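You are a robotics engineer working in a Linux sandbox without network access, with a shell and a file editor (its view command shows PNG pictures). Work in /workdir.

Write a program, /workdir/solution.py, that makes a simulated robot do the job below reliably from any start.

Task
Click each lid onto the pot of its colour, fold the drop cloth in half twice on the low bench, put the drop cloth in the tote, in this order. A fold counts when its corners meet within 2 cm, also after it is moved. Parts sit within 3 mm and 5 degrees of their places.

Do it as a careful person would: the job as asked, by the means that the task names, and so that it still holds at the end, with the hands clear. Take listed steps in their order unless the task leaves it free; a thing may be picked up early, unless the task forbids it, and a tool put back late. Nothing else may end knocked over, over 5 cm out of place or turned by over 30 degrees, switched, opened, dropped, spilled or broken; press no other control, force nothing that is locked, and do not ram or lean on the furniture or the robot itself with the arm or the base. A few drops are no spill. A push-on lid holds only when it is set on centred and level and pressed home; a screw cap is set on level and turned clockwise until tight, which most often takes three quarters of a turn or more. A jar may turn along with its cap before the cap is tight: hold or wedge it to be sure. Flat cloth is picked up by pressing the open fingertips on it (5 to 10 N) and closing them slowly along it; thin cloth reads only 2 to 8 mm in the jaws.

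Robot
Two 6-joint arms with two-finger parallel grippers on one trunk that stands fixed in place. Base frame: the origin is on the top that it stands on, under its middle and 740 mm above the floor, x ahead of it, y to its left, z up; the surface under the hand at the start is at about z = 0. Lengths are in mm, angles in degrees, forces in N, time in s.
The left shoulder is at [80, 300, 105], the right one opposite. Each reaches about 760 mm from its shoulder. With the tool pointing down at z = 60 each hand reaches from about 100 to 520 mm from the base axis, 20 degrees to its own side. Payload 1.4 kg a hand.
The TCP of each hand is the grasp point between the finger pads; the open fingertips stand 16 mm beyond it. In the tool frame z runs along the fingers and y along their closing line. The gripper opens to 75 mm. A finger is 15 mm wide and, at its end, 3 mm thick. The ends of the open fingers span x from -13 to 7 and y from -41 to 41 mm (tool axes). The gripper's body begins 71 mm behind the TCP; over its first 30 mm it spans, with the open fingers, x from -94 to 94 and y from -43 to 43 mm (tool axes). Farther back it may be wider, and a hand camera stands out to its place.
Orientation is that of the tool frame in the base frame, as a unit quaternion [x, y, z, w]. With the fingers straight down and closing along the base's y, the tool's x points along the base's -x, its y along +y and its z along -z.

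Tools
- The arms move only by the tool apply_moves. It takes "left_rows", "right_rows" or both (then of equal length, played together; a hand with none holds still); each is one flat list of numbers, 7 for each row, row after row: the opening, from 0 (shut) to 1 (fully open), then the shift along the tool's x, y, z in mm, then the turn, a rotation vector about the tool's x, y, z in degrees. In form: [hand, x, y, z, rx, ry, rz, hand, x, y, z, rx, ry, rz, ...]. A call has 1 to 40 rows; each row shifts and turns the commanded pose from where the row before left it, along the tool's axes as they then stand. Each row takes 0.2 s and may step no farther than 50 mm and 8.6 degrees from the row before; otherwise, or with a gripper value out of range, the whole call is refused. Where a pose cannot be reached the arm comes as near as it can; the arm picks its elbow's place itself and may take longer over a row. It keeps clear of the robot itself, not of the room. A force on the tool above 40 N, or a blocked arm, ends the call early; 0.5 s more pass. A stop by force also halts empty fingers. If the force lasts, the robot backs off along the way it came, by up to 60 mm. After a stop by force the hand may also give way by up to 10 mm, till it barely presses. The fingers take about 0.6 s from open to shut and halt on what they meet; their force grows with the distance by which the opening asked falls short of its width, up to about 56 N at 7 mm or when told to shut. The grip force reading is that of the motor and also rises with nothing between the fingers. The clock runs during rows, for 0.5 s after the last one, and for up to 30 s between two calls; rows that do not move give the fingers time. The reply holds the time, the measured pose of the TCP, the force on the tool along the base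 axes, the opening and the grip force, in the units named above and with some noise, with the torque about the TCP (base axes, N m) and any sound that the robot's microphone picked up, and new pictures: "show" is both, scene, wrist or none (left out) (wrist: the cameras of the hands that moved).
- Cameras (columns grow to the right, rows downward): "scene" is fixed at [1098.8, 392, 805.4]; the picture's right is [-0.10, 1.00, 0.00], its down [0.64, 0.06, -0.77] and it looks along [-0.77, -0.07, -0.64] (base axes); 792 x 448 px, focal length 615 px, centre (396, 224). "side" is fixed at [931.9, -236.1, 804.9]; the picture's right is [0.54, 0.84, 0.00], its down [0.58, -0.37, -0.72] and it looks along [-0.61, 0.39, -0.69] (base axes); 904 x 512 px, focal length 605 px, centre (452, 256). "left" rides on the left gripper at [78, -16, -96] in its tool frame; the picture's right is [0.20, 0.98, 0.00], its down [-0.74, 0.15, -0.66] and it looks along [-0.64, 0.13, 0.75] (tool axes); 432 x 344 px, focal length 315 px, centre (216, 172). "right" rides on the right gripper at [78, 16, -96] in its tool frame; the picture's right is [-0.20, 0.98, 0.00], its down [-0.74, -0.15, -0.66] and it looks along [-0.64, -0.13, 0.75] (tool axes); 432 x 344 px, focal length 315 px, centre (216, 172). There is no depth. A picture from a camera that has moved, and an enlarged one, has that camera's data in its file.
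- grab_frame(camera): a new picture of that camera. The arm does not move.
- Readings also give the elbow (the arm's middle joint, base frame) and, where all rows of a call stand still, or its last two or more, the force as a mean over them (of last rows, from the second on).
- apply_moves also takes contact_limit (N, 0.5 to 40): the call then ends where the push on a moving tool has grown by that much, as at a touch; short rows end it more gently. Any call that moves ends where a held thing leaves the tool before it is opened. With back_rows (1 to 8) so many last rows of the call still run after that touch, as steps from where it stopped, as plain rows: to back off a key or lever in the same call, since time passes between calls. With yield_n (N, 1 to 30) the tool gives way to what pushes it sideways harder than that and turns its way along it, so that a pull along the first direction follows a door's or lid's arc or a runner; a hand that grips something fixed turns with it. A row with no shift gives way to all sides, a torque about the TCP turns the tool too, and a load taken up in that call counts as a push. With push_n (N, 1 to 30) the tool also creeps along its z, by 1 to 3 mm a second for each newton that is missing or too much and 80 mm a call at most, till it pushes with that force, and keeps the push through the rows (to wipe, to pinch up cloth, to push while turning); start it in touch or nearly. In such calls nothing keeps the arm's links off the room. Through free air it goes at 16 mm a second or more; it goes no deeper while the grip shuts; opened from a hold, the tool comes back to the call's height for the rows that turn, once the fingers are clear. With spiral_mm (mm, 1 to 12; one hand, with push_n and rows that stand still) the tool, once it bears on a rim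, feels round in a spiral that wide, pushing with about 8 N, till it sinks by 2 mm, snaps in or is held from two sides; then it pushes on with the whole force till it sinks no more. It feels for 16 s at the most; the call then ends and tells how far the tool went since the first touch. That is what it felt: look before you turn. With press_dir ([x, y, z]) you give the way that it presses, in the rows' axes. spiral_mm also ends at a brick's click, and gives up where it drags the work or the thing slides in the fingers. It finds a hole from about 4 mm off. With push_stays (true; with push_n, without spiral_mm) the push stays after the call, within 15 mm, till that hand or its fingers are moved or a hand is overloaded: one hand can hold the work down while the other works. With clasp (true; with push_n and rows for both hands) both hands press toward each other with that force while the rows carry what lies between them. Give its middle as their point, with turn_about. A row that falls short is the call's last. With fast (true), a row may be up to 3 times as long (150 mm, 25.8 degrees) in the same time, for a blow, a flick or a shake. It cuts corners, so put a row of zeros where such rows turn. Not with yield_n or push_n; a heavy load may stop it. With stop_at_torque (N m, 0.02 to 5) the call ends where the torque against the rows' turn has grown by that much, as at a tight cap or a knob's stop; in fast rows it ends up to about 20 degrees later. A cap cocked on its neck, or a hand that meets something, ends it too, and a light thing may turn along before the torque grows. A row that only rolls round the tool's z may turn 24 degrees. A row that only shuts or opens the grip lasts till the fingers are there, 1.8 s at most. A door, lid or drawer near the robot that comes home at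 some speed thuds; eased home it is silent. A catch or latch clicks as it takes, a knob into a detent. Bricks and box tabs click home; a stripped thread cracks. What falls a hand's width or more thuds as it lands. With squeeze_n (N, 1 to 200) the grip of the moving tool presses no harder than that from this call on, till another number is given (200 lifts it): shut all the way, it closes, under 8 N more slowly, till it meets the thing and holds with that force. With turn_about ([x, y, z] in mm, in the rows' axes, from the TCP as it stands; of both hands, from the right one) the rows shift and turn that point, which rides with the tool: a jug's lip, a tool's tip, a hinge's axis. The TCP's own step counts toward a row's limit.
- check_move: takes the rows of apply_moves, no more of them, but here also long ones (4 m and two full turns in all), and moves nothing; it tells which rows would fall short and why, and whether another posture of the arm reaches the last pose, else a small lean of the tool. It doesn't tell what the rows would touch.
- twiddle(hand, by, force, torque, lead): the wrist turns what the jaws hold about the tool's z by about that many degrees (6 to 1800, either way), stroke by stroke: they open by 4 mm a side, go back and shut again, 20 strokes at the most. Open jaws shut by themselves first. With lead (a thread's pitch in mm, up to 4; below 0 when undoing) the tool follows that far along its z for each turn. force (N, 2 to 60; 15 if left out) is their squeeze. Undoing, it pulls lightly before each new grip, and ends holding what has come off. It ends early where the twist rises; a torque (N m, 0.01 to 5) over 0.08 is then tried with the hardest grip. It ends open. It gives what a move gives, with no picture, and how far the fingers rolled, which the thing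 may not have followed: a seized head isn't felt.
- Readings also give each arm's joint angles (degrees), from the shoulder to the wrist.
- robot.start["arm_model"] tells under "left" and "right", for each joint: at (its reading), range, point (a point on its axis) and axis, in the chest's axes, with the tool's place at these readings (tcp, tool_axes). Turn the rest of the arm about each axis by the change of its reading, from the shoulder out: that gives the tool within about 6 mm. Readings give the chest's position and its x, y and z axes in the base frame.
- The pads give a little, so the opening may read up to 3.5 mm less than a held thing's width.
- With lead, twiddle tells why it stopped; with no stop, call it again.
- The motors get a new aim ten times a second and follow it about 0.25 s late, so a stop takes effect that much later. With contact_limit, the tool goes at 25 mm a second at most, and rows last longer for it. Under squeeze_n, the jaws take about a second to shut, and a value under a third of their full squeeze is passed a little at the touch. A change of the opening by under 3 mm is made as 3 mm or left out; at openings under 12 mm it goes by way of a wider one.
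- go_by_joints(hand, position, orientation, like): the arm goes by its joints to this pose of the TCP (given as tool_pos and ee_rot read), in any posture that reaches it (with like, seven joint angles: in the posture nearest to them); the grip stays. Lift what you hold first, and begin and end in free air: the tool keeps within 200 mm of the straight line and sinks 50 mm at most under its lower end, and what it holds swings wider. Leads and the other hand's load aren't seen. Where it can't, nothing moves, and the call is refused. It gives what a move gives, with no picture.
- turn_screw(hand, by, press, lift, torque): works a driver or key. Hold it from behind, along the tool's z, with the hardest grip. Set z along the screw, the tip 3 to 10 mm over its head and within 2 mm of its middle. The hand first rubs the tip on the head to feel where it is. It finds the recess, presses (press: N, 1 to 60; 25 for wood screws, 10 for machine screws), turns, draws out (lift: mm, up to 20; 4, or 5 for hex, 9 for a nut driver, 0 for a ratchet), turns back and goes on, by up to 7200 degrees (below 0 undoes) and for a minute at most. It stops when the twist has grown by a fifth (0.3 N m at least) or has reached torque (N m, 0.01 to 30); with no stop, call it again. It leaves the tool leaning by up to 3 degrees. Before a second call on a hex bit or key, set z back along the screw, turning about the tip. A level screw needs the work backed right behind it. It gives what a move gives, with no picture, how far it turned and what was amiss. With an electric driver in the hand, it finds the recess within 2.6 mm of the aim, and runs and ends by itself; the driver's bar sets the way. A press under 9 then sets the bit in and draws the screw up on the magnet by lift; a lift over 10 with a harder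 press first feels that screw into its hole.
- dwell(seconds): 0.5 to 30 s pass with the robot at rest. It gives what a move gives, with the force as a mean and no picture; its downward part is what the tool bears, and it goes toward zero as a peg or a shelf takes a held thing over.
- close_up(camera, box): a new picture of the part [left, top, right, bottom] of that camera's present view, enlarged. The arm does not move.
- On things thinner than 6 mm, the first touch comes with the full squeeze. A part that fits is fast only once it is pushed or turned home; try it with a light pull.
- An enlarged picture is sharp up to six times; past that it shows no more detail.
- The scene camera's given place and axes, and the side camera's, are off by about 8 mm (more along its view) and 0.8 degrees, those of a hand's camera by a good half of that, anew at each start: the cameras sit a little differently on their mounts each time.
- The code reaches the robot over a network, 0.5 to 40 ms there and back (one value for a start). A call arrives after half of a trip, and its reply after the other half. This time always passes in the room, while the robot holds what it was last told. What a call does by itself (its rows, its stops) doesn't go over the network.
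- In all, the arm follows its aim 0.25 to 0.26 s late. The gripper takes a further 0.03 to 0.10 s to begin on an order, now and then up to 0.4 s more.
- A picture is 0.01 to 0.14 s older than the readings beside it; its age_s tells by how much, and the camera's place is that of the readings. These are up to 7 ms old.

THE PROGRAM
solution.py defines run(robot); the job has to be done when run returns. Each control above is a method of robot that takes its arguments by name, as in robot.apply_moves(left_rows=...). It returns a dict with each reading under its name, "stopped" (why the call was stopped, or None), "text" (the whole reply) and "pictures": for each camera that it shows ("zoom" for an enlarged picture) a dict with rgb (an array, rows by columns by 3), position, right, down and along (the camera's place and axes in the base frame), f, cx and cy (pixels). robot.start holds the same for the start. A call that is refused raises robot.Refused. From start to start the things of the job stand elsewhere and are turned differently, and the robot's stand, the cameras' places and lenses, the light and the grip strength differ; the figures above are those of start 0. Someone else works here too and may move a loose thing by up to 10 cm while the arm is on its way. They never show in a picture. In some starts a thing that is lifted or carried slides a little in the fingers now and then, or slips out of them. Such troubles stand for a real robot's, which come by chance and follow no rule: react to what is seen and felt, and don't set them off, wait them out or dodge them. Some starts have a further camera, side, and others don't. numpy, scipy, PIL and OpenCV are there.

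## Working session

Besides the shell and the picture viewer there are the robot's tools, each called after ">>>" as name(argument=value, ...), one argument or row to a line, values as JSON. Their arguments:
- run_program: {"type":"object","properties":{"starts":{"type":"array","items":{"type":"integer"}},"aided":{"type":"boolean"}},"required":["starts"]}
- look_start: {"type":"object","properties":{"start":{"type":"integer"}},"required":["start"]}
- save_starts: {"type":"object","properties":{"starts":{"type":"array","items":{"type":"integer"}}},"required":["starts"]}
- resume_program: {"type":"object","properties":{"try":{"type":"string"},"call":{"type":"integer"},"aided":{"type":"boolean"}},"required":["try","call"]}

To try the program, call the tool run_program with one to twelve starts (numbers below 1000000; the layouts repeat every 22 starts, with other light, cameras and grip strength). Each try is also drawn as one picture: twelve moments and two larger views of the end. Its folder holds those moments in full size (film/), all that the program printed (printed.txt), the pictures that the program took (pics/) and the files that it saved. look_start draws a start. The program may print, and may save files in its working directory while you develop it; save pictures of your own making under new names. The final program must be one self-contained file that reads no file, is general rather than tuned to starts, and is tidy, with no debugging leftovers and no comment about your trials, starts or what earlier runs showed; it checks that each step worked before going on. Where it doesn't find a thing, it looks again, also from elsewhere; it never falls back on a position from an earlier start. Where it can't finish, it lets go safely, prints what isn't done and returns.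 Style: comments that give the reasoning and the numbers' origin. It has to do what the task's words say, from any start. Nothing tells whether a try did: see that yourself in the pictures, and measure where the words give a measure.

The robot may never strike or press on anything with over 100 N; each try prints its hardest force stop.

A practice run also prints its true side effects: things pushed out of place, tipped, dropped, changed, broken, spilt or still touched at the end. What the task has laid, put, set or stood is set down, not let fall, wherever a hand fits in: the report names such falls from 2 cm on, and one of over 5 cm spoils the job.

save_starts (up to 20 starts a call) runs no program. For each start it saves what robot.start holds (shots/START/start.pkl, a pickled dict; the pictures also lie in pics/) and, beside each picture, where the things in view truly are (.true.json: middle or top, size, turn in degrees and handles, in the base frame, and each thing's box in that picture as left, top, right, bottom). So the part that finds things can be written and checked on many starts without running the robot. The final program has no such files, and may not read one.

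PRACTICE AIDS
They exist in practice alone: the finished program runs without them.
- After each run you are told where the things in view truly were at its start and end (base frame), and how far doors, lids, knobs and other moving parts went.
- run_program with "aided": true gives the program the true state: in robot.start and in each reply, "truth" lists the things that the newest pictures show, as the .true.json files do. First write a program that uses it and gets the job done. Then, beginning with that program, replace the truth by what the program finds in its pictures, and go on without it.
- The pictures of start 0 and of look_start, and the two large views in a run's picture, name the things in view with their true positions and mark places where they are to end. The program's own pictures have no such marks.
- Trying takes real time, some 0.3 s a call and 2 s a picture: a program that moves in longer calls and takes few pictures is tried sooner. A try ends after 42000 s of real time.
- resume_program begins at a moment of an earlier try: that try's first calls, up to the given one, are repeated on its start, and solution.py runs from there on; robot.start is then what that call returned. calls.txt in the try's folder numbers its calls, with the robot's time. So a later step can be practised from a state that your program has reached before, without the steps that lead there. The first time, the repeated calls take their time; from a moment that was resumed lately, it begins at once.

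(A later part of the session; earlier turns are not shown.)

View /workdir/view/a.png

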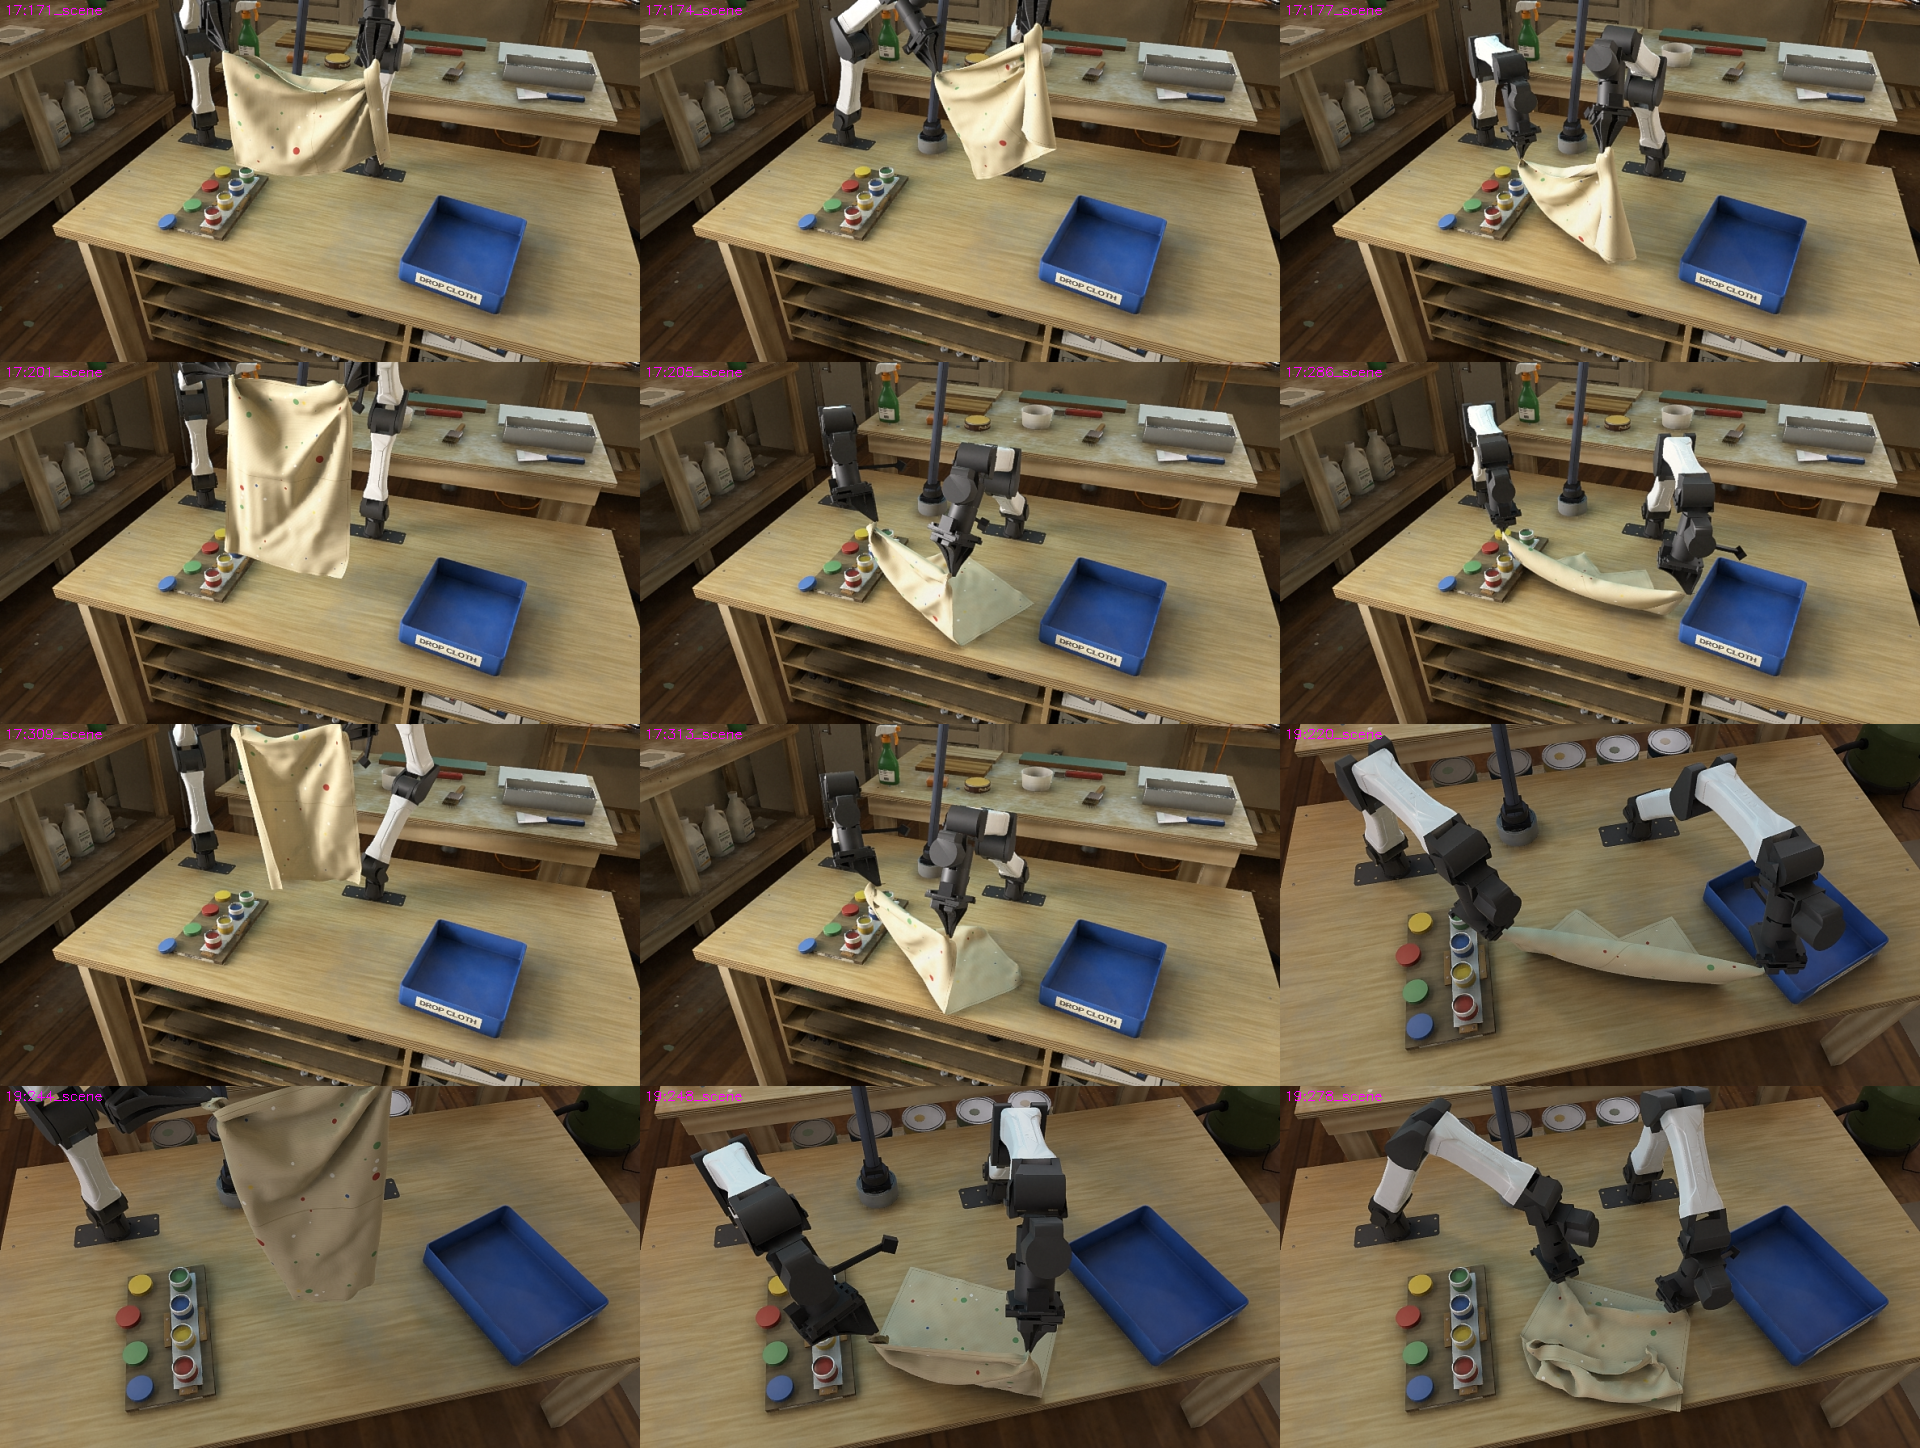

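```bash
cd /workdir/dev; python3 at.py 041_start[035] ': (corners|pinch|close)' 10 x
```

```text
21
```

View /workdir/view/a.png

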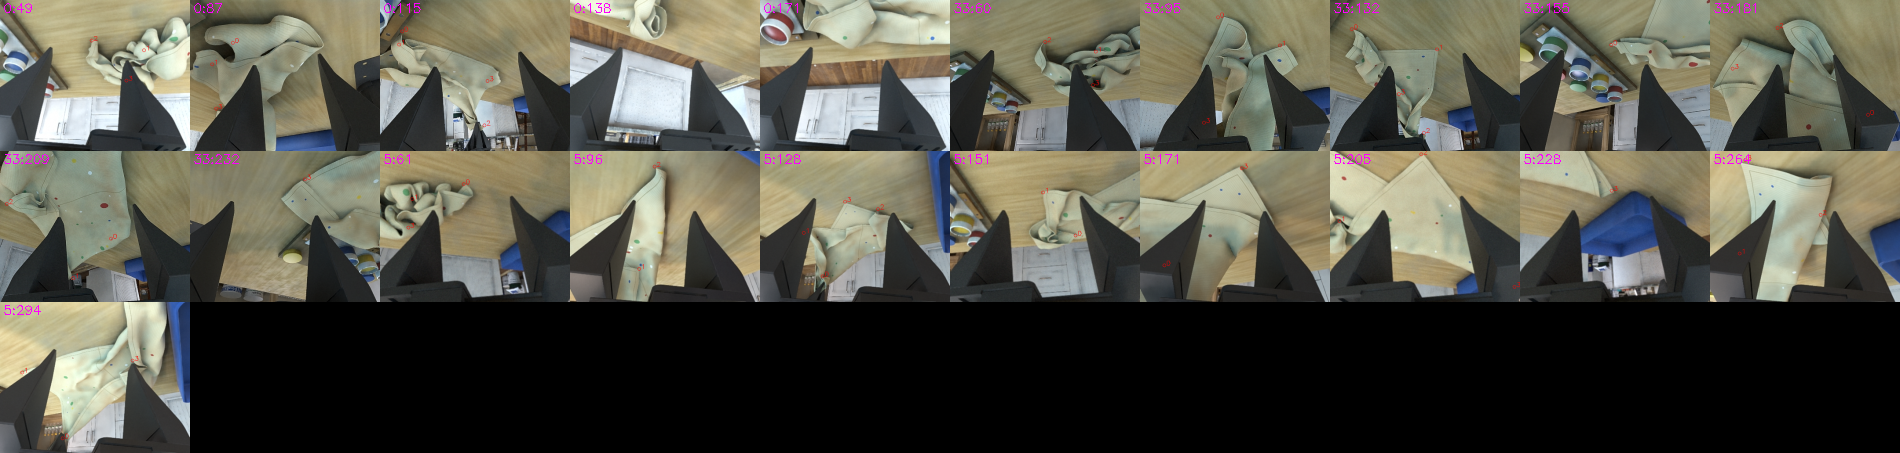

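```bash
cd /workdir/dev; sed -i 's/if skip or not ss: continue/if skip or not ss or (run,call) in seen: continue\n        seen.add((run,call))/; s/^ims=\[\];/seen=set();ims=[];/' at.py; python3 at.py '041_start[35]' ': (corners|pinch|close)' 8; sh nt.sh 041_start33 'corners|close|pinch' 260 | sed -E 's/Corner//g; s/straight/s/g; s/angle/a/g; s/hems //g' | sed -n 12,40p
```

```text
46
138: corners right [320.8 193.6   0. ] [([294.  138.1] in 2 a 90 s 1.00 [6.1 9.6])]
155: corners left [373.8 -14.9   1. ] [([461.8 -16.6] in 128 a 84 s 0.81 [-1.2  2.1]), ([374.1 -14.3] in 37 a 82 s 0.46 [-0. -5.]), ([373.2   6.7] in 11 a 96 s 0.39 [-0.7  4.5]), ([411.6  
158: close [([447.7 -17.8] in 120 a 92 s 1.00 [-1.5 -3. ])]
161: corners left [296.3 135.1   1. ] [([294.1 135.6] in 2 a 90 s 1.00 [5.9 5.1]), ([383.4  54. ] in 83 a 109 s 0.25 [-2.7  5.8]), ([373.6  11.1] in 7 a 102 s 0.43 [-0.5 -5.9]), ([410.5  5
164: close [([294.5 132.9] in 2 a 90 s 1.00 [ 9.8 12.8])]
164: pinch left ([294.5 132.9] in 2 a 90 s 1.00 [ 9.8 12.8]) yaw 2.02 lean 10.00
181: pinch right ([255.8 132. ] in 68 a 90 s 0.00 [0. 0.]) yaw 65.29 lean 15.00
209: corners right [318.7 104.    0. ] []
212: corners right [318.3  23.4   0. ] []
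215: corners right [355. 187.   0.] [([323.  157.9] in 13 a 101 s 0.00 [-0.3 -0.3]), ([308.2 220.7] in 5 a 108 s 0.07 [-0.6 -1. ])]
232: corners left [172.9 -48.7   1. ] [([174.  -60.6] in 28 a 99 s 1.00 [-0.3  2.8]), ([185.6 -10.3] in -57 a 93 s 0.46 [3.3 4.4])]
```

View /workdir/view/a.png

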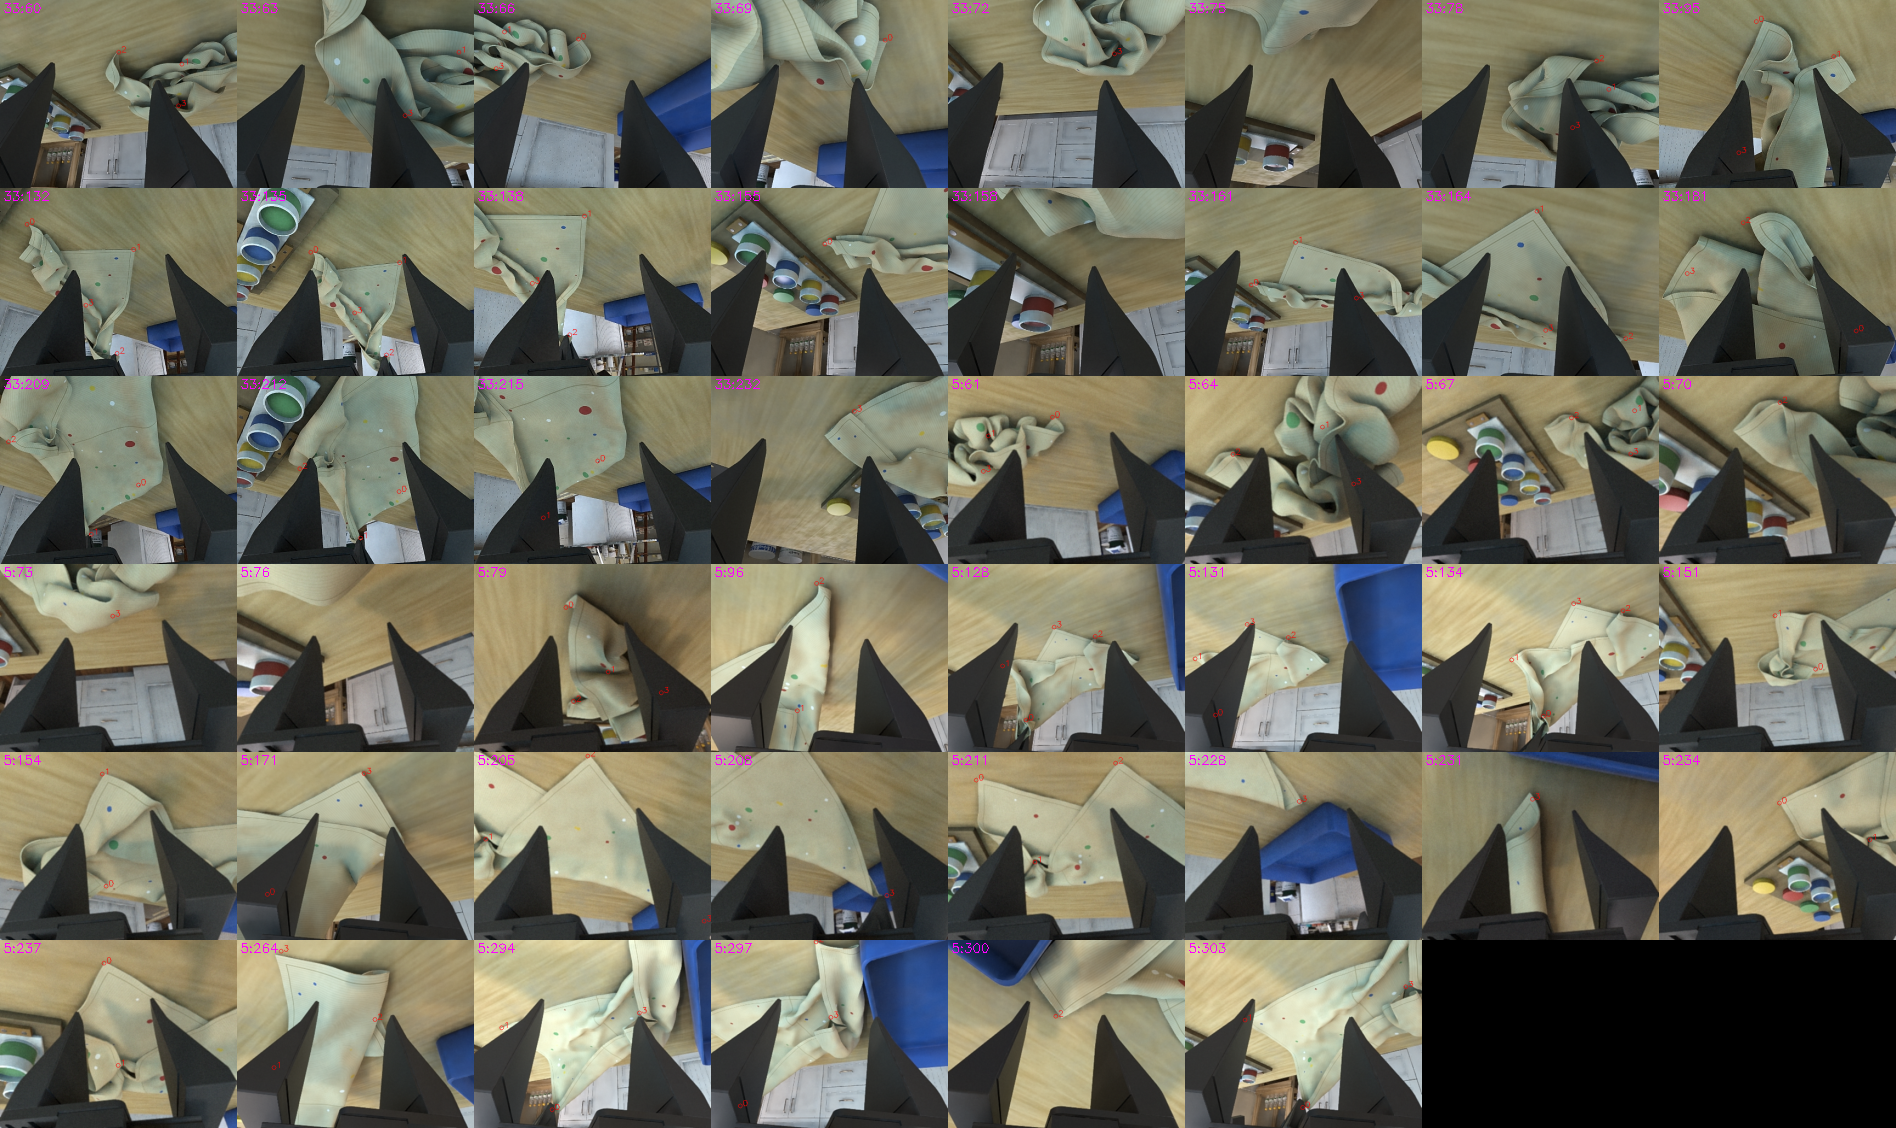

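```bash
cd /workdir; python3 build.py exp/_x.py; cd dev; cat > cs.py <<'EOF'
"""corner statistics on kept hand shots"""
from kept import *
from lib import *
import pl,time
rows=[]
for run in sys.argv[1:]:
  for d in sorted(glob.glob('/workdir/runs/'+run+'*')):
    name=d.split('/')[-1]
    try: m=pl.state(name,lib.Folder)
    except Exception as e: continue
    last=None
    for s in shots(name+'/../'+name) if 0 else [x for x in shots(name) if x.name.split(':')[0]==name.replace('_start','/')]:
        if not s.hand or s.corners is None or s.call==last: continue
        last=s.call
        c=s.on_level(s.size*[.5,.28],0);dist=norm(c-s.place)
        if dist>480: continue
        close=s.place[2]<175 and dist<215
        ch=Chart(s,c,80 if close else 180,m.room,.75 if close else 1.25)
        try: found=ch.corners(c,60 if close else 160,0,176*DEG)
        except Exception as e: print(s.name,e);continue
        for k in found:
            # where the true corners appear on the chart
            app=s.on_level(s.pixel(s.corners),1.0);e=norm(app-k.place);j=e.argmin()
            rows.append((s.name,close,dist,e[j],s.corners[j,2],k.angle/DEG,k.straight,*k.hems*100,*s.pixel(k.place)))
pickle.dump(rows,open('cs.pkl','wb'));print(len(rows))
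EOF
time python3 cs.py 041 040 039 2>&1 | tail -3
python3 - <<'EOF'
import pickle,numpy as np
R=pickle.load(open('/workdir/dev/cs.pkl','rb'));A=np.array([r[1:] for r in R],float)
close,dist,e,z,ang,st,h0,h1=A.T[:8];h=np.minimum(h0,h1);true=e<13
for name,sel in (('close',close>0),('far',close==0)):
    print(name,sel.sum(),'true',(sel&true).sum())
    for lo,hi in ((-99,-1),(-1,0),(0,.5),(.5,1.2),(1.2,2),(2,3),(3,99)):
        line='  h %5.1f..%4.1f '%(lo,hi)
        for nm,q in (('sq',(abs(ang-90)<14)&(st>.6)),('loose',~((abs(ang-90)<14)&(st>.6))&(abs(ang-85)<30)&(st>.45)),('rest',~((abs(ang-85)<30)&(st>.45)))):
            k=sel&(h>lo)&(h<=hi)&q;line+='  %s %3d/%3d'%(nm,(k&true).sum(),k.sum())
        print(line)
EOF
```

```text
1486
close 254 true 95
  h -99.0..-1.0   sq   5/ 22  loose   8/ 36  rest   6/ 77
  h  -1.0.. 0.0   sq   1/ 12  loose   4/ 12  rest   5/ 25
  h   0.0.. 0.5   sq   1/  3  loose   0/  0  rest   0/  0
  h   0.5.. 1.2   sq   1/  2  loose   0/  0  rest   0/  0
  h   1.2.. 2.0   sq   1/  2  loose   2/  2  rest   0/  0
  h   2.0.. 3.0   sq   1/  1  loose   1/  1  rest   0/  0
  h   3.0..99.0   sq  53/ 53  loose   6/  6  rest   0/  0
far 1232 true 248
  h -99.0..-1.0   sq  10/108  loose  32/233  rest  30/478
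  h  -1.0.. 0.0   sq  17/ 47  loose  13/ 53  rest  13/163
  h   0.0.. 0.5   sq   9/ 10  loose   2/  6  rest   1/  8
  h   0.5.. 1.2   sq   4/  4  loose   4/  6  rest   1/  3
  h   1.2.. 2.0   sq  23/ 23  loose   5/  5  rest   0/  0
  h   2.0.. 3.0   sq  20/ 20  loose   5/  5  rest   1/  2
  h   3.0..99.0   sq  47/ 47  loose   8/  8  rest   3/  3
real	2m42.295s
user	2m35.057s
sys	0m5.241s
```

```bash
cd /workdir/dev; cat ../runs/041_start1/notes.txt | cut -c1-200; sh nt.sh 041_start26 'pinch|shut|pressed' 200 | sed -n 8,11p; cat > d1.py <<'EOF'
from kept import *
from lib import *
import pl
m=pl.state('041_start1',lib.Folder);S=[s for s in shots('041_start1') if s.name.startswith('041/1:') and not s.hand][:2]
print(m.middle,m.board_pose,m.near.name,[s.name for s in S])
ch=[Chart(s,m.middle,440,m.room,3) for s in S];ims=[]
for s,c in zip(S,ch):
    mask,sure=c.silhouette();ims+= [s.rgb,np.dstack([mask*255,sure*100,np.clip(c.pale*600,0,255)]).astype(np.uint8)]
p=cloth_places(ch);print(len(p),p.mean(0))
sheet([cv2.resize(i,(800,int(800*i.shape[0]/i.shape[1]))) for i in ims],2,'/workdir/view/a.png')
EOF
python3 d1.py
```

```text
51: TROUBLE the cloth lies out of reach
53: ## trouble t=107 [[358, -126, 1], [416, -224, 1], [367, -324, 6], [522, -225, 1]] sides [113.9 111.5 184.  191.6] open 0.15 []
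56: TROUBLE the cloth lies out of reach
58: ## trouble t=109 [[358, -126, 1], [416, -224, 1], [367, -324, 6], [522, -225, 1]] sides [113.9 111.5 184.  191.6] open 0.15 []
61: TROUBLE the cloth lies out of reach
63: ## trouble t=112 [[358, -126, 1], [416, -224, 1], [367, -324, 6], [522, -225, 1]] sides [113.9 111.5 184.  191.6] open 0.15 []
117: pinch left Corner([312.2 128.5] in 4 angle 93 straight 1.00 hems [8.2 9. ]) yaw 5.06 lean 25.00
121: pressed [-3.4  1.3 -1.4] [0.0, -0.2, 7.7] level 1.12
123: shut [-2.2 -1.8 -1.1] 0.80 59.40
165: pinch left Corner([ 167.6 -114.2] in 91 angle 90 straight 0.00 hems [0. 0.]) yaw -82.07 lean 10.00
[ 475. -115.    0.] (array([ 465., -485.,    0.]), np.float64(3.1398003812915665)) right ['041/1:50', '041/1:50']
2125 [ 431. -222.    1.]
```

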